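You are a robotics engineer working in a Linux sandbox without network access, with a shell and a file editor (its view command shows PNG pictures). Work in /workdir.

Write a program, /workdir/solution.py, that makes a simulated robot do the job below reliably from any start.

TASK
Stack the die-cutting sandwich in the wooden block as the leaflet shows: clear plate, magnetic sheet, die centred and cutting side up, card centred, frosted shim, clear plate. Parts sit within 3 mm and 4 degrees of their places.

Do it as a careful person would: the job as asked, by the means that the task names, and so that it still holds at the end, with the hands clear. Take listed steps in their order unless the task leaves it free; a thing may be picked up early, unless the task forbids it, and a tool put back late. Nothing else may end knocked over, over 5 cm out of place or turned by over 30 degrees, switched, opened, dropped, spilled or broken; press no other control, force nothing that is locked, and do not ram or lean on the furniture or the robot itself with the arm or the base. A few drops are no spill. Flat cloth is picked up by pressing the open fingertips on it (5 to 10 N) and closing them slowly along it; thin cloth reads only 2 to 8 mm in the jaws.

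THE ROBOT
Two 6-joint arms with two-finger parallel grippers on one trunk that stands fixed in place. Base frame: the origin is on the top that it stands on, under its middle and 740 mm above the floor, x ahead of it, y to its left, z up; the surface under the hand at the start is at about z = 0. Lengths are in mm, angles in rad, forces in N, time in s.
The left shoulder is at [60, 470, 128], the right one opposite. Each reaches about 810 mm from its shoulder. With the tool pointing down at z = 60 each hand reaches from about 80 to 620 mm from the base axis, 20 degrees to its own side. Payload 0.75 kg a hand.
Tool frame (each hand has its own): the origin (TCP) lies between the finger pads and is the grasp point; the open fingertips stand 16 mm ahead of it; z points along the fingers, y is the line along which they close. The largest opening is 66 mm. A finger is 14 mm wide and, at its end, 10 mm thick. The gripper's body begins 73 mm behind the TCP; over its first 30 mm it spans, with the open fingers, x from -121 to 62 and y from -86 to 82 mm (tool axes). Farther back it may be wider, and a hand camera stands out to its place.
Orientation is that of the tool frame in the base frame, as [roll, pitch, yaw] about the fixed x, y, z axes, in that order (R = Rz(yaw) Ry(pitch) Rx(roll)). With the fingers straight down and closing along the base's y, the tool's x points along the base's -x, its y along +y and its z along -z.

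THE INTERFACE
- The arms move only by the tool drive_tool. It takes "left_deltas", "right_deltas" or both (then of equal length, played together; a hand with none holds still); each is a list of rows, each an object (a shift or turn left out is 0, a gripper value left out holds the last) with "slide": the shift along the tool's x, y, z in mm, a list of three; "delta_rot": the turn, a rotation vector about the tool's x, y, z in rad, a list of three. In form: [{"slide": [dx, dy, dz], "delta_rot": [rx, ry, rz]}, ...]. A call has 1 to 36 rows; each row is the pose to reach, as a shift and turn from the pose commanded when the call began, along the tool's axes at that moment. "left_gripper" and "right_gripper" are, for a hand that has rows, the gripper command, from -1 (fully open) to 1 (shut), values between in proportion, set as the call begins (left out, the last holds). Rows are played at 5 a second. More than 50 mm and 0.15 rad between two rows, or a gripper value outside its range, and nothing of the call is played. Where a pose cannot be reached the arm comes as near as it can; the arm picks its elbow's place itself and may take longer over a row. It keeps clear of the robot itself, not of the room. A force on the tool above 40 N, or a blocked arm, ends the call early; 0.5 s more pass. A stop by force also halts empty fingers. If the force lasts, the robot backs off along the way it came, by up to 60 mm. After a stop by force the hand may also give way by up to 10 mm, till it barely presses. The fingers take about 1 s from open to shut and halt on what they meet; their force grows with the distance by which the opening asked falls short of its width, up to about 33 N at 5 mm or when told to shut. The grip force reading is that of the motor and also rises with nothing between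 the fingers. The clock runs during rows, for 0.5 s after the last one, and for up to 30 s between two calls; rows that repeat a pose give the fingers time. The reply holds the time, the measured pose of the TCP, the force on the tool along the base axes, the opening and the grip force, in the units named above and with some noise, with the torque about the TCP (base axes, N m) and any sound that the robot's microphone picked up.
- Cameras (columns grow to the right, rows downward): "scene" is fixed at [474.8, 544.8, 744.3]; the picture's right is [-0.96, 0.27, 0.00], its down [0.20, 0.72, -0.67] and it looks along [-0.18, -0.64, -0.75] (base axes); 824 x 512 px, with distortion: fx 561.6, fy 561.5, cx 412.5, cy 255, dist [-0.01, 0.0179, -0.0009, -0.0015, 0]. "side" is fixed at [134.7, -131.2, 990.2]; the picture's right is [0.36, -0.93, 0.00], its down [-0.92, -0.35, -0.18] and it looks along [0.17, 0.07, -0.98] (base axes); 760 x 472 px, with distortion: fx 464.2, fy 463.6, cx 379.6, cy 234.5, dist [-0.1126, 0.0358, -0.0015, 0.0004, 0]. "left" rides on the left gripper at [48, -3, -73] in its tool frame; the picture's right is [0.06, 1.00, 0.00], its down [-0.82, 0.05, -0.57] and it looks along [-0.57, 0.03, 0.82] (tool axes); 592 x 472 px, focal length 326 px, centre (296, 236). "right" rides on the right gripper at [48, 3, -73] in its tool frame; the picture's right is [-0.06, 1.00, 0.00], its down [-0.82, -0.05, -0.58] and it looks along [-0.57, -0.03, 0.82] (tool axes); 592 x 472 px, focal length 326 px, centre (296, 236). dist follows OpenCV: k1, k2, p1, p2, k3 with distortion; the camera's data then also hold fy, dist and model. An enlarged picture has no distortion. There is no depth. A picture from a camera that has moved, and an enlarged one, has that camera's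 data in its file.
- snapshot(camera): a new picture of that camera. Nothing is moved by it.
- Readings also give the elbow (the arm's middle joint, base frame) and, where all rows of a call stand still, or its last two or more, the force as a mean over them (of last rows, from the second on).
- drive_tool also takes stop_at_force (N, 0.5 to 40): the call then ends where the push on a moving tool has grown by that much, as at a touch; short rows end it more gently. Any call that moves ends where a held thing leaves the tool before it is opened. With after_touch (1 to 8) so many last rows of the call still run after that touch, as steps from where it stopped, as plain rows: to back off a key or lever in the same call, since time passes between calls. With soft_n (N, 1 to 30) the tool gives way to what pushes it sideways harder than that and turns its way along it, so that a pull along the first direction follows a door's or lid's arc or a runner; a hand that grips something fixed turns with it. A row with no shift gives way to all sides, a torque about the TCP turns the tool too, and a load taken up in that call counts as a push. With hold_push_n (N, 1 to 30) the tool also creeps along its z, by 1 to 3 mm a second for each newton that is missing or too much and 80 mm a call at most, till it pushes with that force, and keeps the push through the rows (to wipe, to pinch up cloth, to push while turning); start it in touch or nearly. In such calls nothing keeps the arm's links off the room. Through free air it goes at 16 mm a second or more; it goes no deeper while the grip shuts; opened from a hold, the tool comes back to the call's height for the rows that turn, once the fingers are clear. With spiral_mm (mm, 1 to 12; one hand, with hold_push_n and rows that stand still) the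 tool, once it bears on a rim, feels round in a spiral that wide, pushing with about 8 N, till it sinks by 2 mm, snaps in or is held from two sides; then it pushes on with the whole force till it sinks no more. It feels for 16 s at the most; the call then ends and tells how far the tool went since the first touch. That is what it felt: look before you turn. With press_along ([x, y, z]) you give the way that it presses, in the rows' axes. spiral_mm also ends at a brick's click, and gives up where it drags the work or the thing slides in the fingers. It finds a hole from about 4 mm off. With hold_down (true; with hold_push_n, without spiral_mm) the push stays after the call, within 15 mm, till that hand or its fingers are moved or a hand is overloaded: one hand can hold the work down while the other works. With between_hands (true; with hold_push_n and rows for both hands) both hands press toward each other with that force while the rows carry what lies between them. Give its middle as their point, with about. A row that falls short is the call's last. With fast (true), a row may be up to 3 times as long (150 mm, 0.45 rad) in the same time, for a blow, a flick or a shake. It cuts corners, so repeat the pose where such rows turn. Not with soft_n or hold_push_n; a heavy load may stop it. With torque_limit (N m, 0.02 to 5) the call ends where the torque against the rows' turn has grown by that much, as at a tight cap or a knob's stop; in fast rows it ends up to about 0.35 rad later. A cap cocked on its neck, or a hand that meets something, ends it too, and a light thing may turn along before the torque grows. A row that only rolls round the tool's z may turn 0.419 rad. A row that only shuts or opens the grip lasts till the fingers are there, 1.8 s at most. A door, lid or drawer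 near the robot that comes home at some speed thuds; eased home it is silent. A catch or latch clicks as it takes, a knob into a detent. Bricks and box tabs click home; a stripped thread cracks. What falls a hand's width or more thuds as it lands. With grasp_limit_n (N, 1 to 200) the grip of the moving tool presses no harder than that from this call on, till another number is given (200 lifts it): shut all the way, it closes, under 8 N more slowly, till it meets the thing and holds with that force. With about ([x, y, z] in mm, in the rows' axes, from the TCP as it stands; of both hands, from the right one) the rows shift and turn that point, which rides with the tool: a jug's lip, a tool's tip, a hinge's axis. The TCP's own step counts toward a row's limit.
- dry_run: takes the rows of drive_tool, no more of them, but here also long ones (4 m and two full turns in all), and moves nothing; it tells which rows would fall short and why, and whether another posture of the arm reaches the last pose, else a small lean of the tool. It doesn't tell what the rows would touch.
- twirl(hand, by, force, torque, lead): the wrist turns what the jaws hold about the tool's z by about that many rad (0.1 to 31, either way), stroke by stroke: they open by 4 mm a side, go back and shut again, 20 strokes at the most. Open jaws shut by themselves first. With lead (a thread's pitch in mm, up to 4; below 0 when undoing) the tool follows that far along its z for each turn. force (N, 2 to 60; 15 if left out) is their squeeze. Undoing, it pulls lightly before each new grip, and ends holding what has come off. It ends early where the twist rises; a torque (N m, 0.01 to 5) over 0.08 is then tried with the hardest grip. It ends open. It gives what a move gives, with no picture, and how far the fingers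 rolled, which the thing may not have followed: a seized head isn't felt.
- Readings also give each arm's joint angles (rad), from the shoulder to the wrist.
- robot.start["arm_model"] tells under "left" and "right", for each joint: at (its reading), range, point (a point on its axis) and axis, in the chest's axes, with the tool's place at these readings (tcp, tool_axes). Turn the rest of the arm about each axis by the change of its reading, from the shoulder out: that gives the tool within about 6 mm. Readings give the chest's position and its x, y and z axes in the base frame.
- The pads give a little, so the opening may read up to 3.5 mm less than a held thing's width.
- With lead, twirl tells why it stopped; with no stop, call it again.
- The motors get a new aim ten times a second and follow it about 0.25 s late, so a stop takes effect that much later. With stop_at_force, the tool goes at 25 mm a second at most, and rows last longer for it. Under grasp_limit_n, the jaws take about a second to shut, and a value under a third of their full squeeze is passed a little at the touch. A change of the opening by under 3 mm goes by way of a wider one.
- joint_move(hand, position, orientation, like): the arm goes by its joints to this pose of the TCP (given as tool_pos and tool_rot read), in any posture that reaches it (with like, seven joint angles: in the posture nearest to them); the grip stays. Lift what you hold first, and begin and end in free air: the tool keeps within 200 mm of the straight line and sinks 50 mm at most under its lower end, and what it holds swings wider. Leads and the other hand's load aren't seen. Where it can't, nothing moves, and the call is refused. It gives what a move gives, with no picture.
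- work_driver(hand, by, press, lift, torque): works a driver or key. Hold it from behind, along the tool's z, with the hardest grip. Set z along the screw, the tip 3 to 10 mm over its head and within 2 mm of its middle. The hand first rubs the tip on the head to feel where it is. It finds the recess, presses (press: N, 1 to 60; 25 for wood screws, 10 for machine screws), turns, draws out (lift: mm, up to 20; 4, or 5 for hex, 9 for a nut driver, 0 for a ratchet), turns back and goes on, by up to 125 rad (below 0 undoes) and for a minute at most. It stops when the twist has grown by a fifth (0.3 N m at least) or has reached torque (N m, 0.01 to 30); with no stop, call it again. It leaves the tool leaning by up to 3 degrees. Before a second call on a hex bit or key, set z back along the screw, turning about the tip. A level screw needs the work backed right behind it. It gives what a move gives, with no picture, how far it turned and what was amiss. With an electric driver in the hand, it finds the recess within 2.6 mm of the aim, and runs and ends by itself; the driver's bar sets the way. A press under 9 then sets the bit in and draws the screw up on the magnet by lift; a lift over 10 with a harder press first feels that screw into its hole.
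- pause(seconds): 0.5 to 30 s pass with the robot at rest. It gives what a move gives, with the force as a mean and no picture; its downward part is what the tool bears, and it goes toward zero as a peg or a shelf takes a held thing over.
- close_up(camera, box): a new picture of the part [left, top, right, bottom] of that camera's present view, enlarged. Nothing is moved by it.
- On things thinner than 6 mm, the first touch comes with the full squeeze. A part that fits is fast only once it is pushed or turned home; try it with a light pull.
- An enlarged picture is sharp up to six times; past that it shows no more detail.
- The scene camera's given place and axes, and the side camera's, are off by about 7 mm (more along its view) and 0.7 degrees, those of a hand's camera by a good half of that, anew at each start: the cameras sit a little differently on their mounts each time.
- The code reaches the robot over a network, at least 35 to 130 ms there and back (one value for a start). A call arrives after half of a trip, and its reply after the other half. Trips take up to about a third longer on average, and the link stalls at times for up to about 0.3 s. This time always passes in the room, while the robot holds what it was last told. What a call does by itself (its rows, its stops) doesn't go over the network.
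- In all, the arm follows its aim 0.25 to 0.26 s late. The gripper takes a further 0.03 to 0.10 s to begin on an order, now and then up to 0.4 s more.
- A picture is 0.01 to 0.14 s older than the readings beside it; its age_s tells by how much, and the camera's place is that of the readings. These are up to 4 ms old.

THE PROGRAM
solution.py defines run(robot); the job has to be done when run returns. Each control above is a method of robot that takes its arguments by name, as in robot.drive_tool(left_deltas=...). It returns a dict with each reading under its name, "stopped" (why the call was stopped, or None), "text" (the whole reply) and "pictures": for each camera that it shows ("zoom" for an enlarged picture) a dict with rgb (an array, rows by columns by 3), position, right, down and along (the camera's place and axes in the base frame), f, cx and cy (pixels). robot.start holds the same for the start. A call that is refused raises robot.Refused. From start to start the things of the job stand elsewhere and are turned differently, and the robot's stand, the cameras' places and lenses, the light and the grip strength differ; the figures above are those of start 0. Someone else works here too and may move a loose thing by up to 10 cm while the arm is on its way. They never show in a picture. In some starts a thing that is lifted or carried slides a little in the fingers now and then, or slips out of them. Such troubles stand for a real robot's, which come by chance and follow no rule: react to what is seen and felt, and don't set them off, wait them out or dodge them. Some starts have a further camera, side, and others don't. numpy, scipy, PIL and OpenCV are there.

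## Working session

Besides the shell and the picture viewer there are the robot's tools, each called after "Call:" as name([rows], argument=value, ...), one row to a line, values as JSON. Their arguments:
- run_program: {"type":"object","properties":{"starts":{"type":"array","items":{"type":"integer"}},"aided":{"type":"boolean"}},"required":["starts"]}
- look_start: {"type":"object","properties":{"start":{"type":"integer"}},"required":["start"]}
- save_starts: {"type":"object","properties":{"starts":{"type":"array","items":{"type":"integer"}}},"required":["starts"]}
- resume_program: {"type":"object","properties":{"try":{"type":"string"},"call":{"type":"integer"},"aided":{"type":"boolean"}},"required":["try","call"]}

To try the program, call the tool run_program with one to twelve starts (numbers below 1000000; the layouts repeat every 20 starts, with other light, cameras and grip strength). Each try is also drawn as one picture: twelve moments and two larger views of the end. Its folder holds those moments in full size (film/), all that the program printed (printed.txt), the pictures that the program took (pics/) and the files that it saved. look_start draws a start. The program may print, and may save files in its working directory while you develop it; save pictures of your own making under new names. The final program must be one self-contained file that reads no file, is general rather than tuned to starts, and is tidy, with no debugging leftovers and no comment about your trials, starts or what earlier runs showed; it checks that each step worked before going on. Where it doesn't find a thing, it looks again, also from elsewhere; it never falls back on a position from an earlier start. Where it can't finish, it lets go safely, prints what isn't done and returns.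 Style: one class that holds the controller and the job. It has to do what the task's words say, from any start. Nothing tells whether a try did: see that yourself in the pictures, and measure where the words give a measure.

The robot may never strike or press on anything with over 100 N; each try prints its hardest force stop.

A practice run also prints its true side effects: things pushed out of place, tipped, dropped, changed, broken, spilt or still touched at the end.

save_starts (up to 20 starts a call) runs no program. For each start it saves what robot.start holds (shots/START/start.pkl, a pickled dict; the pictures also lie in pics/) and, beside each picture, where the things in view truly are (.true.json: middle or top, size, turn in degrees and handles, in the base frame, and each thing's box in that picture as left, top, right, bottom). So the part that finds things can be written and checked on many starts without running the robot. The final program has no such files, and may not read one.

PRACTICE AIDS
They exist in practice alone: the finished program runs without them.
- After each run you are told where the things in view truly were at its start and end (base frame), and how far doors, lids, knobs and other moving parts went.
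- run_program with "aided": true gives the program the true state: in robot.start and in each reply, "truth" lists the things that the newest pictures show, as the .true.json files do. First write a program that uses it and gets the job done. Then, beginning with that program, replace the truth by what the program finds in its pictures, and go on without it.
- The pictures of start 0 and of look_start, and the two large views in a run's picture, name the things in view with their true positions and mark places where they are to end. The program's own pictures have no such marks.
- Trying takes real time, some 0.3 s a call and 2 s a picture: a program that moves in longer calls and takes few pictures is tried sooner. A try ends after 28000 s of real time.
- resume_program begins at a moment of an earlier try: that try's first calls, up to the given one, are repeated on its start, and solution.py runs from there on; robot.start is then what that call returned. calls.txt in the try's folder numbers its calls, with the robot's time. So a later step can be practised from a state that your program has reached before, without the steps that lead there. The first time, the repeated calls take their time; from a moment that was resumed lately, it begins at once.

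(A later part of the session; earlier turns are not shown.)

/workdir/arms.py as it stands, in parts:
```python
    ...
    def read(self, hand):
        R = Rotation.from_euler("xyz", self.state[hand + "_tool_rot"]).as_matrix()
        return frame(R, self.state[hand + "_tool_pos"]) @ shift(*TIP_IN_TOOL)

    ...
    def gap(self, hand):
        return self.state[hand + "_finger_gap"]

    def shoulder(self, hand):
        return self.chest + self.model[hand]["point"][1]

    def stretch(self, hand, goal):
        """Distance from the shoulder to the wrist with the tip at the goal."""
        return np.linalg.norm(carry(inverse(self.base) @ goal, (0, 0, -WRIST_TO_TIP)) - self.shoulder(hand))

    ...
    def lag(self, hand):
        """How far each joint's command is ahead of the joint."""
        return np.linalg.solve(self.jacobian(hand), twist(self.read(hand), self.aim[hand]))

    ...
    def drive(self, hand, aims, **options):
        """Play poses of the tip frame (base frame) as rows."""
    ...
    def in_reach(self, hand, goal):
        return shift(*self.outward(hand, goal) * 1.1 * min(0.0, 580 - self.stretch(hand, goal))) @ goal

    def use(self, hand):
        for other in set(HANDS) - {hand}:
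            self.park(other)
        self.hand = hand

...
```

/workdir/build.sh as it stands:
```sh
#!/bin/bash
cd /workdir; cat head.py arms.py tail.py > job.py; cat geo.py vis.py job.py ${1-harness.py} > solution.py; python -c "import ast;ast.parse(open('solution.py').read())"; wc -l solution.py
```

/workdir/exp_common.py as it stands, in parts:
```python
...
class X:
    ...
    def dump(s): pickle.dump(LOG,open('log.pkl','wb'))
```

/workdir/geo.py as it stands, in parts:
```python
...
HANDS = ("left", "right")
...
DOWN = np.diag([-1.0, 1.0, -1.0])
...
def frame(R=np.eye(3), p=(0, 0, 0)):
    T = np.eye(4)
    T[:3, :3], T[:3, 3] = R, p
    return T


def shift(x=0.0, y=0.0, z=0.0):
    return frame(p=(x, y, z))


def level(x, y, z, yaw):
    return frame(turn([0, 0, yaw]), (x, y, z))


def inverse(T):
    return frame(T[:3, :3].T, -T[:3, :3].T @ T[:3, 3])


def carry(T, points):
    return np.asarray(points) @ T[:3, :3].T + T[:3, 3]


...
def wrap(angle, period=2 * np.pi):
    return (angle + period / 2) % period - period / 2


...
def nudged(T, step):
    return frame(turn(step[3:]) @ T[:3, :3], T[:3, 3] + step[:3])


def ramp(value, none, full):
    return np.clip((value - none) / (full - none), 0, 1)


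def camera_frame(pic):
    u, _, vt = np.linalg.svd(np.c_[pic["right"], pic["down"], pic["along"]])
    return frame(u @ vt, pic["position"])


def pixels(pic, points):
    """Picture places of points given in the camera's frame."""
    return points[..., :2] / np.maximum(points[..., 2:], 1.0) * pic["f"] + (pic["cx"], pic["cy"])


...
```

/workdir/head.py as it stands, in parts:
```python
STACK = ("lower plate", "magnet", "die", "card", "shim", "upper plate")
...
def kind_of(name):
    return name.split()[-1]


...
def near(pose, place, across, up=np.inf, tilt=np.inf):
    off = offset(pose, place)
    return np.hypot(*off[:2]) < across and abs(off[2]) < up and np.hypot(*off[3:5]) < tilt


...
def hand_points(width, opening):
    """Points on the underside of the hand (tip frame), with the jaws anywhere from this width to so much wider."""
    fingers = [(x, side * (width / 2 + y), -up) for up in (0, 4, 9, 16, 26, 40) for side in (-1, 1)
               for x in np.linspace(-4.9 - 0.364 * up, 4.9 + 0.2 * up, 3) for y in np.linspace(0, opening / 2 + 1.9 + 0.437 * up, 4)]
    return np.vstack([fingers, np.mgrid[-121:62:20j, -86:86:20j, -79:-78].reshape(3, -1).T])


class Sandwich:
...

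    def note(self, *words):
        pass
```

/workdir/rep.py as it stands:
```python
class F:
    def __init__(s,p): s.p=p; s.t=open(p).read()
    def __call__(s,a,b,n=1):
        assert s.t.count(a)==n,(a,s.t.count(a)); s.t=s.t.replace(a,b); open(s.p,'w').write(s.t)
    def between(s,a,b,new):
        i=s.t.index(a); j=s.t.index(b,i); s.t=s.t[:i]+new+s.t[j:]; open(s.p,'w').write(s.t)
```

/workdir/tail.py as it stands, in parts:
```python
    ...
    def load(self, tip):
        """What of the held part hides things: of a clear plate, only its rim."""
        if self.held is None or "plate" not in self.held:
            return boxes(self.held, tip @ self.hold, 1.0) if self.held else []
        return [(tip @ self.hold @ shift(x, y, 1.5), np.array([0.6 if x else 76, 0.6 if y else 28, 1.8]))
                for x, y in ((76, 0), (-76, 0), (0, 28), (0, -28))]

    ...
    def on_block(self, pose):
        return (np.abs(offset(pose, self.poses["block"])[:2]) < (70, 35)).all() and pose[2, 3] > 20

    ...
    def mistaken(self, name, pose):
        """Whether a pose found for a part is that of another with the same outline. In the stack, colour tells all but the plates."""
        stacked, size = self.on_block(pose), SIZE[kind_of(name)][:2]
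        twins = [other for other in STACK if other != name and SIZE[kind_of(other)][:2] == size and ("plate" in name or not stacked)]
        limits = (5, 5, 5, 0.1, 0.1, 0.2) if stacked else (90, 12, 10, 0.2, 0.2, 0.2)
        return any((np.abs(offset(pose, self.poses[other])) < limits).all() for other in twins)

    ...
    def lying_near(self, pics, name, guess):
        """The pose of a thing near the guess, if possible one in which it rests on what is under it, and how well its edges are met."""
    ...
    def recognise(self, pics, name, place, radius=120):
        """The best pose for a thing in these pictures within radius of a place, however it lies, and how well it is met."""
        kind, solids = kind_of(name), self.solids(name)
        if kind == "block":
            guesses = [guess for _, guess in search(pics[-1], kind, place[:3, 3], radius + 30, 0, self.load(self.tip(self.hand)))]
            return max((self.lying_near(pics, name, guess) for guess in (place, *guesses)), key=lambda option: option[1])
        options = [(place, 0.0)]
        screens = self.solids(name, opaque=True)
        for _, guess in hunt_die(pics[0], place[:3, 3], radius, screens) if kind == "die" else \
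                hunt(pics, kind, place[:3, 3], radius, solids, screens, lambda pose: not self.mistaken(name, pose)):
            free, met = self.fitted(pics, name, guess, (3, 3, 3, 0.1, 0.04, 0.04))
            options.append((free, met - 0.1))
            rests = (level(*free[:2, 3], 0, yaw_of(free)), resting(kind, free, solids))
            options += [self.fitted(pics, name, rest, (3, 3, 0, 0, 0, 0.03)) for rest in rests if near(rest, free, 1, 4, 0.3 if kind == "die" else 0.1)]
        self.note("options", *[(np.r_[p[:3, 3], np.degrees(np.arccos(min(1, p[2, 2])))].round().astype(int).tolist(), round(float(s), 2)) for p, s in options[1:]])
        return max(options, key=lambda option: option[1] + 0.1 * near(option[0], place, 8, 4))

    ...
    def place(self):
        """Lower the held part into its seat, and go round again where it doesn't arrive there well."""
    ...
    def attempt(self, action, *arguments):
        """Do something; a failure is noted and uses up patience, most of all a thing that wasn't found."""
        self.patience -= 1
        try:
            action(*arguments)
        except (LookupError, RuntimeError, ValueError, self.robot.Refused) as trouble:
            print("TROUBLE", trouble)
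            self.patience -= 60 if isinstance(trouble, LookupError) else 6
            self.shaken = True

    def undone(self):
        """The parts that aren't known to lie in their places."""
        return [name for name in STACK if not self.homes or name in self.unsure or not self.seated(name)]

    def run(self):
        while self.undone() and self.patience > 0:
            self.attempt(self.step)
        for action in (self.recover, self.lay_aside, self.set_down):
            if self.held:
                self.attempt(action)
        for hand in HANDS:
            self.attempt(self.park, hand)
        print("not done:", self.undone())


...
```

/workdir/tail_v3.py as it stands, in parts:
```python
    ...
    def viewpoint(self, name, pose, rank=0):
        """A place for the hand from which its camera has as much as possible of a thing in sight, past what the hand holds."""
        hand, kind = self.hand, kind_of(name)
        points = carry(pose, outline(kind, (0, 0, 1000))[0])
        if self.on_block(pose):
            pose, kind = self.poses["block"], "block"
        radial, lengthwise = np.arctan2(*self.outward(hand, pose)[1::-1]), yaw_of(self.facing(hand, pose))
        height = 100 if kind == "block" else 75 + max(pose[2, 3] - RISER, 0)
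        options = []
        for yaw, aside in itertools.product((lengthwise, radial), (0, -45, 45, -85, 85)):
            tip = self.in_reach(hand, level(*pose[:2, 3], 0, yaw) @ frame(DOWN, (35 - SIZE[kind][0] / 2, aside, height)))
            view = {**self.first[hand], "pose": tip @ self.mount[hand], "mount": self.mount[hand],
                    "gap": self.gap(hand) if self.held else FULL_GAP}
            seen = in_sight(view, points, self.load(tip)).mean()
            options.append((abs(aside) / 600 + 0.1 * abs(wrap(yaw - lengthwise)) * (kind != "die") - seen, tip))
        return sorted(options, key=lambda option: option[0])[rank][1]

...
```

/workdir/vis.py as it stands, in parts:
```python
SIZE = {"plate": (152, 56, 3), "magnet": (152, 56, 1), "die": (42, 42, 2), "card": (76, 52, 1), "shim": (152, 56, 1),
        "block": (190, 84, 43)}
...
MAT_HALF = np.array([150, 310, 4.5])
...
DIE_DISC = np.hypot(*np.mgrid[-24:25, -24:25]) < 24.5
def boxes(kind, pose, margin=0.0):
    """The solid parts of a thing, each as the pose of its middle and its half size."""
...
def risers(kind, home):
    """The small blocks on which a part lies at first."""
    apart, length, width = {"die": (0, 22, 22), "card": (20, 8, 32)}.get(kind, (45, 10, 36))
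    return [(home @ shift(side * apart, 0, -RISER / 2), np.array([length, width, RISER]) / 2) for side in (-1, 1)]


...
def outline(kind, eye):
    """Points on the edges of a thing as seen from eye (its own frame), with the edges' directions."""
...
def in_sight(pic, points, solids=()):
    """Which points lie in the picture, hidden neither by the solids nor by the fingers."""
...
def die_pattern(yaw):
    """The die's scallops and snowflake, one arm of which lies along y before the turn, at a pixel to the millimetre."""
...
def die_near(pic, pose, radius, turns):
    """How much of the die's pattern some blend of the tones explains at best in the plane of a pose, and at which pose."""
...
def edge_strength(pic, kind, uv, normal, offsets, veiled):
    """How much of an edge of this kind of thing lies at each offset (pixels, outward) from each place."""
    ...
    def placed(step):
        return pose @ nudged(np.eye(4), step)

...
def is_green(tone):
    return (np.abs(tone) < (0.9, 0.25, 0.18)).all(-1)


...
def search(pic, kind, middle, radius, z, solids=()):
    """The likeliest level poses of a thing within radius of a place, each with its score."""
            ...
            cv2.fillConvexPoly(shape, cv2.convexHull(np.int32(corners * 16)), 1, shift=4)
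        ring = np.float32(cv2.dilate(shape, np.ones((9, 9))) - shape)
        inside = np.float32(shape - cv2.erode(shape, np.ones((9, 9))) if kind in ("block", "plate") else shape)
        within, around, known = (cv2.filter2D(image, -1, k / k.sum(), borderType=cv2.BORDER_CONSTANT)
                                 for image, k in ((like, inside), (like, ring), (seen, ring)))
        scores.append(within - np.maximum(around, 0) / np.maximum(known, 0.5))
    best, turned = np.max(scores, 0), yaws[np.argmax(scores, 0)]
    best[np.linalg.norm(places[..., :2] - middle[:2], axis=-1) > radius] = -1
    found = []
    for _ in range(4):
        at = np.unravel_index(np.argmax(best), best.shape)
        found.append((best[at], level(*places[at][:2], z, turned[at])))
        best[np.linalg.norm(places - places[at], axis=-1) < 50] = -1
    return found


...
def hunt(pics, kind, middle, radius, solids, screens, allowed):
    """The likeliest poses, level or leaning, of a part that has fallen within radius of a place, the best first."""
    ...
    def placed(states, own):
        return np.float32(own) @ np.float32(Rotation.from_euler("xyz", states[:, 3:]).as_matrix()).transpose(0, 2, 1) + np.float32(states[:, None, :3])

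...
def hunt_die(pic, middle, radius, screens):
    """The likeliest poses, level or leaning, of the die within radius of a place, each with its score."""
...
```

```bash
cd /workdir; cat > mkfinal.py <<'EOF'
import re, ast
HEAD = '''"""Stack the die-cutting sandwich in the wooden block: plate, magnetic sheet, die, card, shim, plate.

Poses are 4 x 4 matrices in mm. The job is done in the frame of the cutting mat, whose printed grid tells a hand's
camera where it truly is. A thing's frame lies in the middle of its underside, with x along its length. A hand's
tip frame has the tool's axes and lies between the ends of the fingers.
"""
'''
geo, vis, head, arms, tail = (open(f).read() for f in ('geo.py', 'vis.py', 'head.py', 'arms.py', 'tail.py'))
src = HEAD + geo.rstrip('\n') + '\n' + vis.rstrip('\n') + '\n' + head + arms + tail.rstrip('\n') + '\n'

def rep(a, b):
    global src
    assert src.count(a) == 1, (a, src.count(a))
    src = src.replace(a, b)

rep('''    def note(self, *words):
        pass
''', '')
src = re.sub(r'        if (best\[1\]|self\.on_block\(pose\)):\n            self\.note\(.*\n', '', src)
src = re.sub(r'(?m)^ *self\.note\(.*\n', '', src)
rep('print("TROUBLE", trouble)', 'print(f"A step failed: {trouble}")')
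rep('''        print("not done:", self.undone())
''', '''        if self.undone():
            print("Not done, as they aren't known to lie in their places:", ", ".join(self.undone()))
''')
assert 'note(' not in src
ast.parse(src)
open('solution.py', 'w').write(src)
print(len(src.split('\n')), 'lines')
EOF
python mkfinal.py; cp solution.py final_v1.py
python - <<'EOF'
import ast,re
src=open('/workdir/solution.py').read()
t=ast.parse(src)
names=[n.name for n in ast.walk(t) if isinstance(n,(ast.FunctionDef,ast.ClassDef))]+[x.id for n in t.body if isinstance(n,ast.Assign) for x in n.targets]
for n in names:
    if len(re.findall(r'\b'+n+r'\b',src))<2: print('unused',n)
for a in set(re.findall(r'self\.(\w+)',src)):
    if len(re.findall(r'self\.'+a+r'\b',src))<2 and 'def '+a not in src: print('attr once',a)
for f in ast.walk(t):
    if isinstance(f,ast.FunctionDef):
        st={n.id for n in ast.walk(f) if isinstance(n,ast.Name) and isinstance(n.ctx,ast.Store)}|{a.arg for a in f.args.args}
        ld={n.id for n in ast.walk(f) if isinstance(n,ast.Name) and isinstance(n.ctx,ast.Load)}
        u=st-ld-{'_','self'}
        if u: print(f.name,u)
print(max(len(l) for l in src.split('\n')), sum(len(l)>130 for l in src.split('\n')))
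EOF
python -m pyflakes solution.py 2>&1 | head; grep -n "class Sandwich" -A22 solution.py
```

```text
1455 lines
unused __init__
159 28
python3.13: No module named pyflakes
675:class Sandwich:
676-    def __init__(self, robot):
677-        self.robot = robot
678-        self.state = robot.start
679-        self.first = robot.start["pictures"]
680-        self.model = robot.start["arm_model"]
681-        self.chest = np.array(robot.start["chest position"], float)
682-        self.base = shift(z=-2 * MAT_HALF[2])
683-        self.bias = {h: np.zeros(6) for h in HANDS}
684-        self.aim = {h: self.rest_aim(h) for h in HANDS}
685-        self.error = {h: np.zeros(6) for h in HANDS}
686-        self.nominal = {h: inverse(self.read(h)) @ camera_frame(self.first[h]) for h in HANDS}
687-        self.mount, self.swing_middle, self.parked, self.anchored = {}, {}, set(), set()
688-        self.poses, self.homes, self.taken_from = {}, {}, {}
689-        self.placings = dict.fromkeys(STACK, 0)
690-        self.doubted, self.just_seen, self.unsure = set(), set(), []
691-        self.shaken, self.patience = False, PATIENCE
692-        self.hand = self.held = self.hold = None
693-
694-
695-    # The arms
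696-
697-    def read(self, hand):
```

```bash
cd /workdir; awk 'length>120' solution.py | wc -l; awk 'length>128 {print FILENAME":"FNR": "$0}' solution.py; python -m black --version 2>&1 | head -1; python -m autopep8 --version 2>&1 | head -1
```

```text
72
solution.py:374:     spread = fftconvolve(detail * detail.swapaxes(0, 1), np.float32(DIE_DISC)[None, None], "valid", (2, 3)).transpose(2, 3, 0, 1)
solution.py:413:         dimmer = np.minimum((outer - inner)[..., 0] / 0.1, 1.5) * ramp(outer[..., 0], 0.2, 0.4) * ramp(inner[..., 0], -0.05, 0.1)
solution.py:442:             J = np.array([((pixels(pic, carry(inverse(pic["pose"]) @ placed(step + 1e-4 * e), points)) - uv) * normal).sum(1) / 1e-4
solution.py:448:                 rows.append((edge_strength(pic, kind, uv, normal, np.arange(-span, span + 0.01, pitch), veiled), J, np.rint(runs[:, 0])))
solution.py:499:     _, labels, stats, _ = cv2.connectedComponentsWithStats(cv2.morphologyEx(np.uint8(seen & is_green(tone)), cv2.MORPH_OPEN, np.ones((3, 3))))
solution.py:554:         tables = [edge_strength(pic, kind, centre + np.outer(steps[::3], (-n[1], n[0])), np.tile(n, (260, 1)), steps, False) for n in normals]
solution.py:570:         return np.float32(own) @ np.float32(Rotation.from_euler("xyz", states[:, 3:]).as_matrix()).transpose(0, 2, 1) + np.float32(states[:, None, :3])
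solution.py:573:         return tuple(np.clip(np.rint((places[..., i] - grid[0, 0, 0, i]) / pitch).astype(int), 0, grid.shape[i] - 1) for i, pitch in enumerate((3, 3, 8)))
solution.py:591:     states = rng.uniform(-1, 1, (int(2.5 * radius ** 2) + 4000, 6)) * (radius, radius, 0, 0, 0, np.pi / 2) + (*middle[:2], 0, 0, 0, 0)
solution.py:620:     spots = [pose[:3, 3] for _, pose in search(pic, "die", middle, radius, 14, screens)[:2] + [die_near(pic, level(*middle[:2], 14, 0), radius, 6)]]
solution.py:621:     return [max((die_near(pic, frame(tilt, spot + (eye - spot) * (z - 14) / (eye[2] - 14)), 8, 6) for z in (2, 16, 30) for tilt in tilts),
solution.py:671:                for x in np.linspace(-4.9 - 0.364 * up, 4.9 + 0.2 * up, 3) for y in np.linspace(0, opening / 2 + 1.9 + 0.437 * up, 4)]
solution.py:870:             pics.append(self.robot.close_up(camera=hand, box=np.r_[corner, corner + size / 3].astype(int).tolist())["pictures"]["zoom"])
solution.py:875:             each.update(pose=self.tip(hand) @ self.mount[hand] @ inverse(camera_frame(pic)) @ camera_frame(each), whole=pic["rgb"],
solution.py:926:         for _, pose in sorted((option for pic in pics for option in search(pic, kind, np.zeros(2), 340, z)), key=lambda option: -option[0]):
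solution.py:957:         return solids + [(shift(z=-MAT_HALF[2]), MAT_HALF)] + [box for name, home in self.homes.items() for box in risers(name, home)]
solution.py:984:         self.poses.update({name: pose @ inverse(old) @ self.poses[name] for name in STACK if self.on_block(self.poses[name])}, block=pose)
solution.py:989:         points, screens = carry(pose, outline(kind, (0, 0, 1000))[0]), boxes("block", self.poses["block"], -1) * (name != "block")
solution.py:1001:             options.append((abs(aside) / 600 + 0.1 * abs(wrap(yaw - (radial if kind == "die" else lengthwise))) + again - seen, tip))
solution.py:1010:             self.travel(self.hand, self.viewpoint(name, place, earlier), **({} if self.held else self.jaws(self.hand, FULL_GAP)))
solution.py:1024:         """Whether a pose found for a part is that of another with the same outline. In the stack, colour tells all but the plates."""
solution.py:1026:         twins = [other for other in STACK if other != name and SIZE[kind_of(other)][:2] == size and ("plate" in name or not stacked)]
solution.py:1032:         if "plate" in name and not np.any([in_sight(pic, carry(pose, ((-76, 0, 3), (76, 0, 3)))) for pic in pics], axis=0).all():
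solution.py:1037:         """The pose of a thing near the guess, if possible one in which it rests on what is under it, and how well its edges are met."""
solution.py:1038:         kind, solids = kind_of(name), [(middle, half) for middle, half in self.solids(name) if middle[2, 3] - half[2] < guess[2, 3] + 0.5]
solution.py:1055:             guesses = [guess for _, guess in search(pics[-1], kind, place[:3, 3], radius + 30, 0, self.load(self.tip(self.hand)))]
solution.py:1064:             options += [self.fitted(pics, name, rest, (3, 3, 0, 0, 0, 0.03)) for rest in rests if near(rest, free, 1, 4, 0.3 if kind == "die" else 0.1)]
solution.py:1153:             cost += sum(17 * np.arccos(min(1, -tip[2, 2])) ** 2 + 0.26 * (1 + self.outward(hand, tip) @ tip[:3, 0]) ** 2 for tip in tips)
solution.py:1164:                 best = min(best, (cost + askew + 1.5 * max(5 - depth, 0), hand, grip, opening, depth), key=lambda option: option[0])
solution.py:1201:                 if there[2, 3] > last + 0.5 or (np.abs(there[:2, 3]) > np.maximum(MAT_HALF[:2] - 30, np.abs(pose[:2, 3]) + 50)).any():
solution.py:1205:                 room = min(np.hypot(*np.maximum(np.abs(carry(inverse(self.poses["block"]), point)[:2]) - (95, 42), 0)) for point in carry(there, beside[:, 0]))
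solution.py:1207:                 options.append(((slide if free else 300 + slide / 2 + 5 * last - 4 * min(room, 30)) + 3 * max(0, far - 530), step * slide))
solution.py:1221:             options.append((max(0, far - 550) + 30 * lean + 3 * (hand != self.hand) + abs(spin) + 2 * spot[2] + 0.3 * aside, hand, tip))
solution.py:1294:         pose, share = fit(pics, guide, self.poses[guide], (reach, reach, 0, 0, 0, reach / 150), self.solids(guide, opaque=True), either_side=True)
python3.13: No module named black
python3.13: No module named autopep8
```

```bash
cd /workdir; cat > wrapper.py <<'EOF'
import io, tokenize, ast, textwrap
W = 120
def once(src, skip):
    lines = src.split('\n')
    toks = list(tokenize.generate_tokens(io.StringIO(src).readline))
    stack, cands, prev = [], {}, None
    for t in toks:
        if t.type in (tokenize.NL, tokenize.COMMENT): continue
        row, col = t.start
        if prev is not None and prev.end[0] == row and prev.end[1] < col:
            pri = None
            if t.string == 'for': pri = 0
            elif t.string == 'if': pri = 0.2
            elif prev.string == ',': pri = 0.5
            elif t.string in ('or', 'else'): pri = 1
            elif t.string == 'and': pri = 1.2
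            elif t.string in ('+', '-', '&', '|') and lines[row - 1][col + 1] == ' ': pri = 1.6
            elif t.string in ('*', '@', '/') and lines[row - 1][col + 1] == ' ': pri = 2.4
            if pri is not None:
                cands.setdefault(row, []).append((len(stack), pri, col, stack[-1] + 1 if stack else None))
        if t.type == tokenize.OP and t.string in '([{': stack.append(col)
        if t.type == tokenize.OP and t.string in ')]}': stack.pop()
        prev = t
    for i, l in enumerate(lines):
        if len(l) > W and l not in skip:
            opts = [(d + 1.2 * p + (1.5 if len(l) - c < 14 else 0) + (1 if c - ind < 12 else 0) - c / 1000, c, ind) for d, p, c, ind in cands.get(i + 1, [])
                    if d and c - 1 <= W and ind + len(l) - c <= W]
            if not opts:
                skip.add(l); continue
            _, c, ind = min(opts)
            lines[i:i + 1] = [l[:c].rstrip(), ' ' * ind + l[c:]]
            return '\n'.join(lines), True
    return src, False
def wrapped(src):
    ref, skip, more = ast.dump(ast.parse(src)), set(), True
    while more: src, more = once(src, skip)
    assert ast.dump(ast.parse(src)) == ref
    return src, skip
if __name__ == '__main__':
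    import difflib
    a = open('solution.py').read(); b, skip = wrapped(a)
    print('\n'.join(l[1:] for l in difflib.unified_diff(a.split('\n'), b.split('\n'), n=0, lineterm='') if l[0] == '+'))
    print('LEFT'); print('\n'.join(skip))
EOF
python wrapper.py
```

```text
++ 
    gx, gy, xx, yy, xy = (cv2.sepFilter2D(grey, -1, a, b)
                          for a, b in ((g1, g0), (g0, g1), (g2, g0), (g0, g2), (g1, g1)))
    rays = np.c_[(u + 0.5 + crest * nx - pic["cx"]) / pic["f"], (v + 0.5 + crest * ny - pic["cy"]) / pic["f"],
                 np.ones(len(u))]
    counts = [np.bincount(np.rint(np.clip(-200 * d[each, axis] / d[:, 2], -400, 400)).astype(int) + 400
                          + 801 * axis, w, 1602)
        r, g, b = cv2.split(np.log((cv2.GaussianBlur(pic["rgb"].astype(np.float32), (0, 0),
                                                     0.8) + 3) / np.float32(usual + 3)))
    return ramp(red, 0.15, 0.35) * ramp(blue, -0.02,
                                        0.1) * ramp(light, *((-0.3, 0.1) if kind == "shim" else (-0.8, -0.4)))
    arm, lobe = (np.abs(places) * np.exp(1j * np.abs(wrap(np.angle(places) - np.pi / 2, np.pi / count)))
                 for count in (3, 9))
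    spread = fftconvolve(detail * detail.swapaxes(0, 1), np.float32(DIE_DISC)[None, None], "valid",
                         (2, 3)).transpose(2, 3, 0, 1)
    met = fftconvolve(detail, np.array([die_pattern(yaw) for yaw in yaws])[:, None], "valid",
                      (2, 3)).transpose(2, 3, 1, 0)
    pose, free = die_near(pics[0], pose, int(reach[0]),
                          12)[1], np.eye(6)[np.nonzero(reach)] * (1, 1, 1, 0.05, 0.05, 0.05)
        return np.concatenate([pattern - A @ np.linalg.solve(A.T @ A + 0.5 * np.eye(3), A.T @ pattern)
                               for A in patches])
        dimmer = np.minimum((outer - inner)[..., 0] / 0.1, 1.5) * ramp(outer[..., 0], 0.2,
                                                                       0.4) * ramp(inner[..., 0], -0.05, 0.1)
            J = np.array([((pixels(pic, carry(inverse(pic["pose"]) @ placed(step + 1e-4 * e), points)) - uv)
                           * normal).sum(1) / 1e-4
                rows.append((edge_strength(pic, kind, uv, normal, np.arange(-span, span + 0.01, pitch), veiled), J,
                             np.rint(runs[:, 0])))
            tries = np.vstack([best, np.repeat(best, 20, 0) + rng.normal(0, scatter,
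                                                                         (3000, len(free))) * reach[free] * share])
    _, labels, stats, _ = cv2.connectedComponentsWithStats(cv2.morphologyEx(np.uint8(seen & is_green(tone)),
                                                                            cv2.MORPH_OPEN, np.ones((3, 3))))
        seen &= cv2.erode(((np.abs(tone[..., 1]) < 0.42) & (np.abs(tone[..., 2]) < 0.22)).astype(np.uint8),
                          np.ones((3, 3))) > 0
        tables = [edge_strength(pic, kind, centre + np.outer(steps[::3], (-n[1], n[0])), np.tile(n, (260, 1)), steps,
                                False) for n in normals]
        return tuple(np.clip(np.rint((places[..., i] - grid[0, 0, 0, i]) / pitch).astype(int), 0, grid.shape[i] - 1)
                     for i, pitch in enumerate((3, 3, 8)))
    states = rng.uniform(-1, 1, (int(2.5 * radius ** 2) + 4000, 6)) * (radius, radius, 0, 0, 0,
                                                                       np.pi / 2) + (*middle[:2], 0, 0, 0, 0)
    spots = [pose[:3, 3] for _, pose in search(pic, "die", middle, radius, 14,
                                               screens)[:2] + [die_near(pic, level(*middle[:2], 14, 0), radius, 6)]]
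    return [max((die_near(pic, frame(tilt, spot + (eye - spot) * (z - 14) / (eye[2] - 14)), 8, 6) for z in (2, 16, 30)
                 for tilt in tilts),
               for x in np.linspace(-4.9 - 0.364 * up, 4.9 + 0.2 * up, 3)
               for y in np.linspace(0, opening / 2 + 1.9 + 0.437 * up, 4)]
        rows = [{"slide": T[:3, 3].tolist(), "delta_rot": Rotation.from_matrix(T[:3, :3]).as_rotvec().tolist()}
                for T in steps]
        count = int(min(35, 2 + 1.5 * max(np.linalg.norm(way[:3]) / stride,
                                          (abs(swing) + np.linalg.norm(way[3:])) / 0.14)))
            step = np.r_[(0, 0, -drop) + radial * out, 0, 0,
                         0] + J[:, 0] * (self.swing_middle[hand] + lead - self.lag(hand)[0])
        self.drive(hand, [nudged(self.aim[hand], slack * min(1, count * t / 2) + way * t * t)
                          for t in shares], **options)
            pics.append(self.robot.close_up(camera=hand, box=np.r_[corner, corner + size
                                                                   / 3].astype(int).tolist())["pictures"]["zoom"])
            each.update(pose=self.tip(hand) @ self.mount[hand] @ inverse(camera_frame(pic)) @ camera_frame(each),
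                        whole=pic["rgb"],
        for _, pose in sorted((option for pic in pics for option in search(pic, kind, np.zeros(2), 340, z)),
                              key=lambda option: -option[0]):
        solids = [box for name, pose in self.poses.items()
                  if name not in (but, self.held) and not (opaque and "plate" in name)
        return solids + [(shift(z=-MAT_HALF[2]), MAT_HALF)] + [box for name, home in self.homes.items()
                                                               for box in risers(name, home)]
        self.poses.update({name: pose @ inverse(old) @ self.poses[name]
                           for name in STACK if self.on_block(self.poses[name])}, block=pose)
        points, screens = carry(pose, outline(kind, (0, 0, 1000))[0]), boxes("block", self.poses["block"],
                                                                             -1) * (name != "block")
            tip = self.in_reach(hand, level(*pose[:2, 3], 0,
                                            yaw) @ frame(DOWN, (35 - SIZE[kind][0] / 2, aside, height)))
            options.append((abs(aside) / 600 + 0.1 * abs(wrap(yaw - (radial if kind == "die" else lengthwise)))
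                            + again - seen, tip))
            self.use(min(HANDS, key=lambda hand: max(self.stretch(hand, place @ frame(DOWN)),
                                                     620) + (hand != self.hand)))
            self.travel(self.hand, self.viewpoint(name, place, earlier),
                        **({} if self.held else self.jaws(self.hand, FULL_GAP)))
        twins = [other for other in STACK
                 if other != name and SIZE[kind_of(other)][:2] == size and ("plate" in name or not stacked)]
        if "plate" in name and not np.any([in_sight(pic, carry(pose, ((-76, 0, 3), (76, 0, 3)))) for pic in pics],
                                          axis=0).all():
        kind, solids = kind_of(name), [(middle, half) for middle, half in self.solids(name)
                                       if middle[2, 3] - half[2] < guess[2, 3] + 0.5]
            guesses = [guess for _,
                       guess in search(pics[-1], kind, place[:3, 3], radius + 30, 0, self.load(self.tip(self.hand)))]
            return max((self.lying_near(pics, name, guess) for guess in (place, *guesses)),
                       key=lambda option: option[1])
            options += [self.fitted(pics, name, rest, (3, 3, 0, 0, 0, 0.03))
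                        for rest in rests if near(rest, free, 1, 4, 0.3 if kind == "die" else 0.1)]
        points, solids = carry(tip, hand_points(SIZE[kind_of(name)][1]
                                                if width is None else width, opening)), self.solids(name)
            cost += sum(17 * np.arccos(min(1, -tip[2, 2])) ** 2 + 0.26 * (1 + self.outward(hand, tip) @ tip[:3, 0]) ** 2
                        for tip in tips)
            options += [(cost + 8 * (opening < 12), hand, grip, opening, tips)
                        for opening in (12, 7) if abs(roll) < 0.38]
                askew = min((grip[0, 3] / 10) ** 2 + (grip[0, 2] / 0.04) ** 2 + (grip[1, 2] / 0.04) ** 2,
                            20) * (room < 1.3)
                best = min(best, (cost + askew + 1.5 * max(5 - depth, 0), hand, grip, opening, depth),
                           key=lambda option: option[0])
        beside = np.array([np.mgrid[-14:15:4, -1:1:21j, 0:1].reshape(3, -1).T * (1, width / 2 + 24,
                                                                                 1) + (along * length, 0, 0)
                if there[2, 3] > last + 0.5 or (np.abs(there[:2, 3]) > np.maximum(MAT_HALF[:2] - 30,
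                                                                                  np.abs(pose[:2, 3]) + 50)).any():
                room = min(np.hypot(*np.maximum(np.abs(carry(inverse(self.poses["block"]), point)[:2]) - (95, 42), 0))
                           for point in carry(there, beside[:, 0]))
                options.append(((slide if free else 300 + slide / 2 + 5 * last - 4 * min(room, 30))
                                + 3 * max(0, far - 530), step * slide))
            options.append((max(0, far - 550) + 30 * lean + 3 * (hand != self.hand) + abs(spin) + 2 * spot[2]
                            + 0.3 * aside, hand, tip))
        self.aim[hand] = self.aim[hand] @ shift(z=(inverse(self.aim[hand]) @ risen)[2,
                                                                                    3])  # pushing has moved the command
        pose, share = fit(pics, guide, self.poses[guide], (reach, reach, 0, 0, 0, reach / 150),
                          self.solids(guide, opaque=True), either_side=True)
            firm = cost < 30 and depth > 4 and near(pose, level(*pose[:3, 3], 0), 1,
                                                    tilt=0.06) and not self.on_block(pose)
LEFT
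        return np.float32(own) @ np.float32(Rotation.from_euler("xyz", states[:, 3:]).as_matrix()).transpose(0, 2, 1) + np.float32(states[:, None, :3])
        """The shortest slide that leaves the part lying flat on the mat with room for the fingers, or else the longest."""
        """The pose of a thing that isn't lying as expected: the first that holds good from two sides, or else the best."""
        """The same pose of a symmetric thing, so turned that a hand with this grip on it faces away from the shoulder."""
        """A picture by the hand's camera, and an enlarged one round a point. The mat's grid tells where the hand truly is."""
        """The best pose for a thing in these pictures within radius of a place, however it lies, and how well it is met."""
        """The cost, hand, grip, spare opening and depth with which the part is best taken to be set down at the target."""
    """Whether a clear plate lies in this seat on the shim: its far rim then shows as a dim bluish band past the shim's end."""
    """The shift, by whole bold squares of the grid, that brings the green in a picture best within the mat's outline."""
        """Descend toward the goal in steps that turn no loaded joint back, till it is stop below or the hand is held up."""
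        """The pose of a thing near the guess, if possible one in which it rests on what is under it, and how well its edges are met."""
        """A place for the hand, away from those of earlier pictures, from which its camera has the most of a thing in sight."""
        """The hand and the pose of its shut fingertips on the part, low on one that leans, from which it is free to slide."""
        """Whether a pose found for a part is that of another with the same outline. In the stack, colour tells all but the plates."""
        """Take the next part to where it has to go, once it and what shows of a doubted stack under it have been looked at."""
    """How much of the die's pattern some blend of the tones explains at best in the plane of a pose, and at which pose."""
```

```bash
cd /workdir; for f in geo vis head arms tail; do cp $f.py ${f}_v8.py; done
cat > tmp/tidy.py <<'EOF'
from rep import F
r=F('geo.py')
r('''    counts = [np.bincount(np.rint(np.clip(-200 * d[each, axis] / d[:, 2], -400, 400)).astype(int) + 400 + 801 * axis, w, 1602)
              for d in (rays @ each_turn.T for each_turn in turns)]
''','''    sights = (rays @ each_turn.T for each_turn in turns)
    bins = (np.rint(np.clip(-200 * d[each, axis] / d[:, 2], -400, 400)).astype(int) + 400 for d in sights)
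    counts = [np.bincount(each_bin + 801 * axis, w, 1602) for each_bin in bins]
''')
r=F('vis.py')
r('''        r, g, b = cv2.split(np.log((cv2.GaussianBlur(pic["rgb"].astype(np.float32), (0, 0), 0.8) + 3) / np.float32(usual + 3)))
''','''        soft = cv2.GaussianBlur(pic["rgb"].astype(np.float32), (0, 0), 0.8)
        r, g, b = cv2.split(np.log((soft + 3) / np.float32(usual + 3)))
''')
r('''    return ramp(red, 0.15, 0.35) * ramp(blue, -0.02, 0.1) * ramp(light, *((-0.3, 0.1) if kind == "shim" else (-0.8, -0.4)))
''','''    bright = ramp(light, -0.3, 0.1) if kind == "shim" else ramp(light, -0.8, -0.4)
    return ramp(red, 0.15, 0.35) * ramp(blue, -0.02, 0.1) * bright
''')
r('''    """How much of the die's pattern some blend of the tones explains at best in the plane of a pose, and at which pose."""''',
  '''    """How much of the die's pattern a blend of the tones explains at best in a pose's plane, and at which pose."""''')
r('''    spread = fftconvolve(detail * detail.swapaxes(0, 1), np.float32(DIE_DISC)[None, None], "valid", (2, 3)).transpose(2, 3, 0, 1)
    met = fftconvolve(detail, np.array([die_pattern(yaw) for yaw in yaws])[:, None], "valid", (2, 3)).transpose(2, 3, 1, 0)
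''','''    disc, patterns = np.float32(DIE_DISC)[None, None], np.array([die_pattern(yaw) for yaw in yaws])[:, None]
    spread = fftconvolve(detail * detail.swapaxes(0, 1), disc, "valid", (2, 3)).transpose(2, 3, 0, 1)
    met = fftconvolve(detail, patterns, "valid", (2, 3)).transpose(2, 3, 1, 0)
''')
r('''    pose, free = die_near(pics[0], pose, int(reach[0]), 12)[1], np.eye(6)[np.nonzero(reach)] * (1, 1, 1, 0.05, 0.05, 0.05)
''','''    pose = die_near(pics[0], pose, int(reach[0]), 12)[1]
    free = np.eye(6)[np.nonzero(reach)] * (1, 1, 1, 0.05, 0.05, 0.05)
''')
r('''        dimmer = np.minimum((outer - inner)[..., 0] / 0.1, 1.5) * ramp(outer[..., 0], 0.2, 0.4) * ramp(inner[..., 0], -0.05, 0.1)
''','''        inner, outer = inner[..., 0], outer[..., 0]
        dimmer = np.minimum((outer - inner) / 0.1, 1.5) * ramp(outer, 0.2, 0.4) * ramp(inner, -0.05, 0.1)
''')
r('''            J = np.array([((pixels(pic, carry(inverse(pic["pose"]) @ placed(step + 1e-4 * e), points)) - uv) * normal).sum(1) / 1e-4
                          for e in np.eye(6)[free]]).T
''','''            shifted = (inverse(pic["pose"]) @ placed(step + 1e-4 * e) for e in np.eye(6)[free])
            J = np.array([((pixels(pic, carry(each, points)) - uv) * normal).sum(1) / 1e-4 for each in shifted]).T
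''')
r('''                rows.append((edge_strength(pic, kind, uv, normal, np.arange(-span, span + 0.01, pitch), veiled), J, np.rint(runs[:, 0])))
''','''                offsets = np.arange(-span, span + 0.01, pitch)
                rows.append((edge_strength(pic, kind, uv, normal, offsets, veiled), J, np.rint(runs[:, 0])))
''')
r('''            tries = np.vstack([best, np.repeat(best, 20, 0) + rng.normal(0, scatter, (3000, len(free))) * reach[free] * share])
''','''            jitter = rng.normal(0, scatter, (3000, len(free))) * reach[free] * share
            tries = np.vstack([best, np.repeat(best, 20, 0) + jitter])
''')
r('''    _, labels, stats, _ = cv2.connectedComponentsWithStats(cv2.morphologyEx(np.uint8(seen & is_green(tone)), cv2.MORPH_OPEN, np.ones((3, 3))))
''','''    green = cv2.morphologyEx(np.uint8(seen & is_green(tone)), cv2.MORPH_OPEN, np.ones((3, 3)))
    _, labels, stats, _ = cv2.connectedComponentsWithStats(green)
''')
r('''    """The shift, by whole bold squares of the grid, that brings the green in a picture best within the mat's outline."""''',
  '''    """The shift, by whole bold squares of the grid, that brings a picture's green best within the mat's outline."""''')
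r('''        seen &= cv2.erode(((np.abs(tone[..., 1]) < 0.42) & (np.abs(tone[..., 2]) < 0.22)).astype(np.uint8), np.ones((3, 3))) > 0
''','''        greenish = (np.abs(tone[..., 1]) < 0.42) & (np.abs(tone[..., 2]) < 0.22)
        seen &= cv2.erode(np.uint8(greenish), np.ones((3, 3))) > 0
''')
r('''        tables = [edge_strength(pic, kind, centre + np.outer(steps[::3], (-n[1], n[0])), np.tile(n, (260, 1)), steps, False) for n in normals]
''','''        lines = [(centre + np.outer(steps[::3], (-n[1], n[0])), np.tile(n, (260, 1))) for n in normals]
        tables = [edge_strength(pic, kind, uv, normal, steps, False) for uv, normal in lines]
''')
r('''        return np.float32(own) @ np.float32(Rotation.from_euler("xyz", states[:, 3:]).as_matrix()).transpose(0, 2, 1) + np.float32(states[:, None, :3])
''','''        turns = np.float32(Rotation.from_euler("xyz", states[:, 3:]).as_matrix())
        return np.float32(own) @ turns.transpose(0, 2, 1) + np.float32(states[:, None, :3])
''')
r('''    states = rng.uniform(-1, 1, (int(2.5 * radius ** 2) + 4000, 6)) * (radius, radius, 0, 0, 0, np.pi / 2) + (*middle[:2], 0, 0, 0, 0)
''','''    count = int(2.5 * radius ** 2) + 4000
    states = rng.uniform(-1, 1, (count, 6)) * (radius, radius, 0, 0, 0, np.pi / 2) + (*middle[:2], 0, 0, 0, 0)
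''')
r('''    spots = [pose[:3, 3] for _, pose in search(pic, "die", middle, radius, 14, screens)[:2] + [die_near(pic, level(*middle[:2], 14, 0), radius, 6)]]
    return [max((die_near(pic, frame(tilt, spot + (eye - spot) * (z - 14) / (eye[2] - 14)), 8, 6) for z in (2, 16, 30) for tilt in tilts),
                key=lambda option: option[0]) for spot in spots]
''','''    spots = search(pic, "die", middle, radius, 14, screens)[:2] + [die_near(pic, level(*middle[:2], 14, 0), radius, 6)]
    found = []
    for spot in (pose[:3, 3] for _, pose in spots):
        on_ray = [spot + (eye - spot) * (z - 14) / (eye[2] - 14) for z in (2, 16, 30)]
        options = [die_near(pic, frame(tilt, place), 8, 6) for place in on_ray for tilt in tilts]
        found.append(max(options, key=lambda option: option[0]))
    return found
''')
r('''    """Whether a clear plate lies in this seat on the shim: its far rim then shows as a dim bluish band past the shim's end."""''',
  '''    """Whether a clear plate lies in this seat: its far rim then shows as a dim bluish band past the shim's end."""''')
r=F('arms.py')
r('''        """The same pose of a symmetric thing, so turned that a hand with this grip on it faces away from the shoulder."""''',
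  '''        """The same pose of a symmetric thing, so turned that a hand with this grip faces away from the shoulder."""''')
r('''        count = int(min(35, 2 + 1.5 * max(np.linalg.norm(way[:3]) / stride, (abs(swing) + np.linalg.norm(way[3:])) / 0.14)))
''','''        strides = max(np.linalg.norm(way[:3]) / stride, (abs(swing) + np.linalg.norm(way[3:])) / 0.14)
        count = int(min(35, 2 + 1.5 * strides))
''')
r('''        """Descend toward the goal in steps that turn no loaded joint back, till it is stop below or the hand is held up."""''',
  '''        """Descend in steps that turn no loaded joint back, till the goal is stop below or the hand is held up."""''')
r('''            step = np.r_[(0, 0, -drop) + radial * out, 0, 0, 0] + J[:, 0] * (self.swing_middle[hand] + lead - self.lag(hand)[0])
''','''            sideways = J[:, 0] * (self.swing_middle[hand] + lead - self.lag(hand)[0])
            step = np.r_[(0, 0, -drop) + radial * out, 0, 0, 0] + sideways
''')
r('''        self.drive(hand, [nudged(self.aim[hand], slack * min(1, count * t / 2) + way * t * t) for t in shares], **options)
''','''        aims = [nudged(self.aim[hand], slack * min(1, count * t / 2) + way * t * t) for t in shares]
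        self.drive(hand, aims, **options)
''')
r('''        """A picture by the hand's camera, and an enlarged one round a point. The mat's grid tells where the hand truly is."""''',
  '''        """A picture by the hand's camera, and an enlarged one round a point. The grid tells where the hand truly is."""''')
r('''            pics.append(self.robot.close_up(camera=hand, box=np.r_[corner, corner + size / 3].astype(int).tolist())["pictures"]["zoom"])
''','''            box = np.r_[corner, corner + size / 3].astype(int).tolist()
            pics.append(self.robot.close_up(camera=hand, box=box)["pictures"]["zoom"])
''')
r('''            each.update(pose=self.tip(hand) @ self.mount[hand] @ inverse(camera_frame(pic)) @ camera_frame(each), whole=pic["rgb"],
                        sure=camera is not None, gap=self.gap(hand), mount=self.mount[hand])
''','''            each.update(pose=self.tip(hand) @ self.mount[hand] @ inverse(camera_frame(pic)) @ camera_frame(each),
                        whole=pic["rgb"], sure=camera is not None, gap=self.gap(hand), mount=self.mount[hand])
''')
r=F('tail.py')
r('''        found = []
        for _, pose in sorted((option for pic in pics for option in search(pic, kind, np.zeros(2), 340, z)), key=lambda option: -option[0]):
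''','''        options, found = [option for pic in pics for option in search(pic, kind, np.zeros(2), 340, z)], []
        for _, pose in sorted(options, key=lambda option: -option[0]):
''')
r('''        solids = [box for name, pose in self.poses.items() if name not in (but, self.held) and not (opaque and "plate" in name)
                  for box in boxes(kind_of(name), pose, -0.3 * opaque)]
''','''        names = [name for name in self.poses if name not in (but, self.held) and not (opaque and "plate" in name)]
        solids = [box for name in names for box in boxes(kind_of(name), self.poses[name], -0.3 * opaque)]
''')
r('''        return solids + [(shift(z=-MAT_HALF[2]), MAT_HALF)] + [box for name, home in self.homes.items() for box in risers(name, home)]
''','''        mat = (shift(z=-MAT_HALF[2]), MAT_HALF)
        return solids + [mat] + [box for name, home in self.homes.items() for box in risers(name, home)]
''')
r('''        self.poses.update({name: pose @ inverse(old) @ self.poses[name] for name in STACK if self.on_block(self.poses[name])}, block=pose)
''','''        stacked = [name for name in STACK if self.on_block(self.poses[name])]
        self.poses.update({name: pose @ inverse(old) @ self.poses[name] for name in stacked}, block=pose)
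''')
r('''        """A place for the hand, away from those of earlier pictures, from which its camera has the most of a thing in sight."""''',
  '''        """A place for the hand, away from those of earlier pictures, with the most of a thing in its camera's sight."""''')
r('''        points, screens = carry(pose, outline(kind, (0, 0, 1000))[0]), boxes("block", self.poses["block"], -1) * (name != "block")
''','''        points = carry(pose, outline(kind, (0, 0, 1000))[0])
        screens = boxes("block", self.poses["block"], -1) * (name != "block")
''')
r('''            tip = self.in_reach(hand, level(*pose[:2, 3], 0, yaw) @ frame(DOWN, (35 - SIZE[kind][0] / 2, aside, height)))
''','''            tip = level(*pose[:2, 3], 0, yaw) @ frame(DOWN, (35 - SIZE[kind][0] / 2, aside, height))
            tip = self.in_reach(hand, tip)
''')
r('''            options.append((abs(aside) / 600 + 0.1 * abs(wrap(yaw - (radial if kind == "die" else lengthwise))) + again - seen, tip))
''','''            askew = abs(wrap(yaw - (radial if kind == "die" else lengthwise)))
            options.append((abs(aside) / 600 + 0.1 * askew + again - seen, tip))
''')
r('''            self.use(min(HANDS, key=lambda hand: max(self.stretch(hand, place @ frame(DOWN)), 620) + (hand != self.hand)))
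''','''            tip = place @ frame(DOWN)
            self.use(min(HANDS, key=lambda hand: max(self.stretch(hand, tip), 620) + (hand != self.hand)))
''')
r('''        """Whether a pose found for a part is that of another with the same outline. In the stack, colour tells all but the plates."""''',
  '''        """Whether a pose found for a part is that of another with the same outline. In the stack, colour tells
        all but the plates."""''')
r('''        if "plate" in name and not np.any([in_sight(pic, carry(pose, ((-76, 0, 3), (76, 0, 3)))) for pic in pics], axis=0).all():
''','''        ends = carry(pose, ((-76, 0, 3), (76, 0, 3)))
        if "plate" in name and not np.any([in_sight(pic, ends) for pic in pics], axis=0).all():
''')
r('''        """The pose of a thing near the guess, if possible one in which it rests on what is under it, and how well its edges are met."""
        kind, solids = kind_of(name), [(middle, half) for middle, half in self.solids(name) if middle[2, 3] - half[2] < guess[2, 3] + 0.5]
''','''        """The pose of a thing near the guess, if possible resting on what is under it, and how well it is met."""
        kind = kind_of(name)
        solids = [(middle, half) for middle, half in self.solids(name) if middle[2, 3] - half[2] < guess[2, 3] + 0.5]
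''')
r('''        """The best pose for a thing in these pictures within radius of a place, however it lies, and how well it is met."""''',
  '''        """The best pose for a thing within radius of a place, however it lies, and how well it is met."""''')
r('''            guesses = [guess for _, guess in search(pics[-1], kind, place[:3, 3], radius + 30, 0, self.load(self.tip(self.hand)))]
            return max((self.lying_near(pics, name, guess) for guess in (place, *guesses)), key=lambda option: option[1])
''','''            found = search(pics[-1], kind, place[:3, 3], radius + 30, 0, self.load(self.tip(self.hand)))
            guesses = [place] + [guess for _, guess in found]
            return max((self.lying_near(pics, name, guess) for guess in guesses), key=lambda option: option[1])
''')
r('''        options = [(place, 0.0)]
        screens = self.solids(name, opaque=True)
        for _, guess in hunt_die(pics[0], place[:3, 3], radius, screens) if kind == "die" else \\
                hunt(pics, kind, place[:3, 3], radius, solids, screens, lambda pose: not self.mistaken(name, pose)):
''','''        options, screens = [(place, 0.0)], self.solids(name, opaque=True)
        if kind == "die":
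            found = hunt_die(pics[0], place[:3, 3], radius, screens)
        else:
            found = hunt(pics, kind, place[:3, 3], radius, solids, screens, lambda pose: not self.mistaken(name, pose))
        for _, guess in found:
''')
r('''        """The pose of a thing that isn't lying as expected: the first that holds good from two sides, or else the best."""''',
  '''        """The pose of a thing that isn't lying as expected: the first to hold good from two sides, else the best."""''')
r('''        points, solids = carry(tip, hand_points(SIZE[kind_of(name)][1] if width is None else width, opening)), self.solids(name)
''','''        width = SIZE[kind_of(name)][1] if width is None else width
        points, solids = carry(tip, hand_points(width, opening)), self.solids(name)
''')
r('''        """The cost, hand, grip, spare opening and depth with which the part is best taken to be set down at the target."""''',
  '''        """The cost, hand, grip, spare opening and depth with which the part is best taken to go to the target."""''')
r('''                askew = min((grip[0, 3] / 10) ** 2 + (grip[0, 2] / 0.04) ** 2 + (grip[1, 2] / 0.04) ** 2, 20) * (room < 1.3)
                best = min(best, (cost + askew + 1.5 * max(5 - depth, 0), hand, grip, opening, depth), key=lambda option: option[0])
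''','''                askew = min((grip[0, 3] / 10) ** 2 + (grip[0, 2] / 0.04) ** 2 + (grip[1, 2] / 0.04) ** 2, 20)
                cost = cost + askew * (room < 1.3) + 1.5 * max(5 - depth, 0)
                best = min(best, (cost, hand, grip, opening, depth), key=lambda option: option[0])
''')
r('''        """The shortest slide that leaves the part lying flat on the mat with room for the fingers, or else the longest."""''',
  '''        """The shortest slide that leaves the part flat on the mat with room for the fingers, or else the longest."""''')
r('''        beside = np.array([np.mgrid[-14:15:4, -1:1:21j, 0:1].reshape(3, -1).T * (1, width / 2 + 24, 1) + (along * length, 0, 0)
                           for along in ((0,) if kind == "die" else (-0.2, 0, 0.2))])
        options = []
''','''        strip = np.mgrid[-14:15:4, -1:1:21j, 0:1].reshape(3, -1).T * (1, width / 2 + 24, 1)
        beside = np.array([strip + (along * length, 0, 0) for along in ((0,) if kind == "die" else (-0.2, 0, 0.2))])
        bounds, options = np.maximum(MAT_HALF[:2] - 30, np.abs(pose[:2, 3]) + 50), []
''')
r('''(np.abs(there[:2, 3]) > np.maximum(MAT_HALF[:2] - 30, np.abs(pose[:2, 3]) + 50)).any():''','''(np.abs(there[:2, 3]) > bounds).any():''')
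r('''                room = min(np.hypot(*np.maximum(np.abs(carry(inverse(self.poses["block"]), point)[:2]) - (95, 42), 0)) for point in carry(there, beside[:, 0]))
''','''                from_block = carry(inverse(self.poses["block"]) @ there, beside[:, 0])[:, :2]
                room = np.linalg.norm(np.maximum(np.abs(from_block) - (95, 42), 0), axis=1).min()
''')
r('''                options.append(((slide if free else 300 + slide / 2 + 5 * last - 4 * min(room, 30)) + 3 * max(0, far - 530), step * slide))
''','''                cost = slide if free else 300 + slide / 2 + 5 * last - 4 * min(room, 30)
                options.append((cost + 3 * max(0, far - 530), step * slide))
''')
r('''        """The hand and the pose of its shut fingertips on the part, low on one that leans, from which it is free to slide."""''',
  '''        """The hand and the pose of its shut fingertips on the part, low on one that leans, to slide it from."""''')
r('''            options.append((max(0, far - 550) + 30 * lean + 3 * (hand != self.hand) + abs(spin) + 2 * spot[2] + 0.3 * aside, hand, tip))
''','''            cost = max(0, far - 550) + 30 * lean + 3 * (hand != self.hand) + abs(spin) + 2 * spot[2] + 0.3 * aside
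            options.append((cost, hand, tip))
''')
r('''        self.aim[hand] = self.aim[hand] @ shift(z=(inverse(self.aim[hand]) @ risen)[2, 3])  # pushing has moved the command
''','''        crept = (inverse(self.aim[hand]) @ risen)[2, 3]  # pushing has moved the command
        self.aim[hand] = self.aim[hand] @ shift(z=crept)
''')
r('''            firm = cost < 30 and depth > 4 and near(pose, level(*pose[:3, 3], 0), 1, tilt=0.06) and not self.on_block(pose)
''','''            flat = near(pose, level(*pose[:3, 3], 0), 1, tilt=0.06)
            firm = cost < 30 and depth > 4 and flat and not self.on_block(pose)
''')
r('''        """Take the next part to where it has to go, once it and what shows of a doubted stack under it have been looked at."""''',
  '''        """Take the next part to where it has to go, after a look at it and at what shows of a doubted stack."""''')
r=F('head.py')
r('''
    def note(self, *words):
        pass
''','''
    def note(self, *words):
        pass
''')
EOF
PYTHONPATH=. python tmp/tidy.py && python - <<'EOF'
s=open('/workdir/mkfinal.py').read()
s=s.replace("""rep('''    def note(self, *words):
        pass
''', '')""","""rep('''    def note(self, *words):
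        pass

''' if '        pass\\n\\n    # The arms' in src else '''    def note(self, *words):
        pass
''', '')""").replace("ast.parse(src)\n","""from wrapper import wrapped
src, left = wrapped(src)
print(*left, sep='\\n')
""")
open('/workdir/mkfinal.py','w').write(s)
EOF
tail -c 100 head.py | od -c | tail -4; head -c 30 arms.py | od -c | head -2; python mkfinal.py; grep -n "self.hand = self.held" -A5 solution.py; awk 'length>120' solution.py
```

```text
0000100   f       n   o   t   e   (   s   e   l   f   ,       *   w   o
0000120   r   d   s   )   :  \n                                   p   a
0000140   s   s  \n  \n
0000144
0000000                   #       T   h   e       a   r   m   s  \n  \n
0000020                   d   e   f       r   e   a   d   (   s

1507 lines
715:        self.hand = self.held = self.hold = None
716-
717-    # The arms
718-
719-    def read(self, hand):
720-        R = Rotation.from_euler("xyz", self.state[hand + "_tool_rot"]).as_matrix()
```

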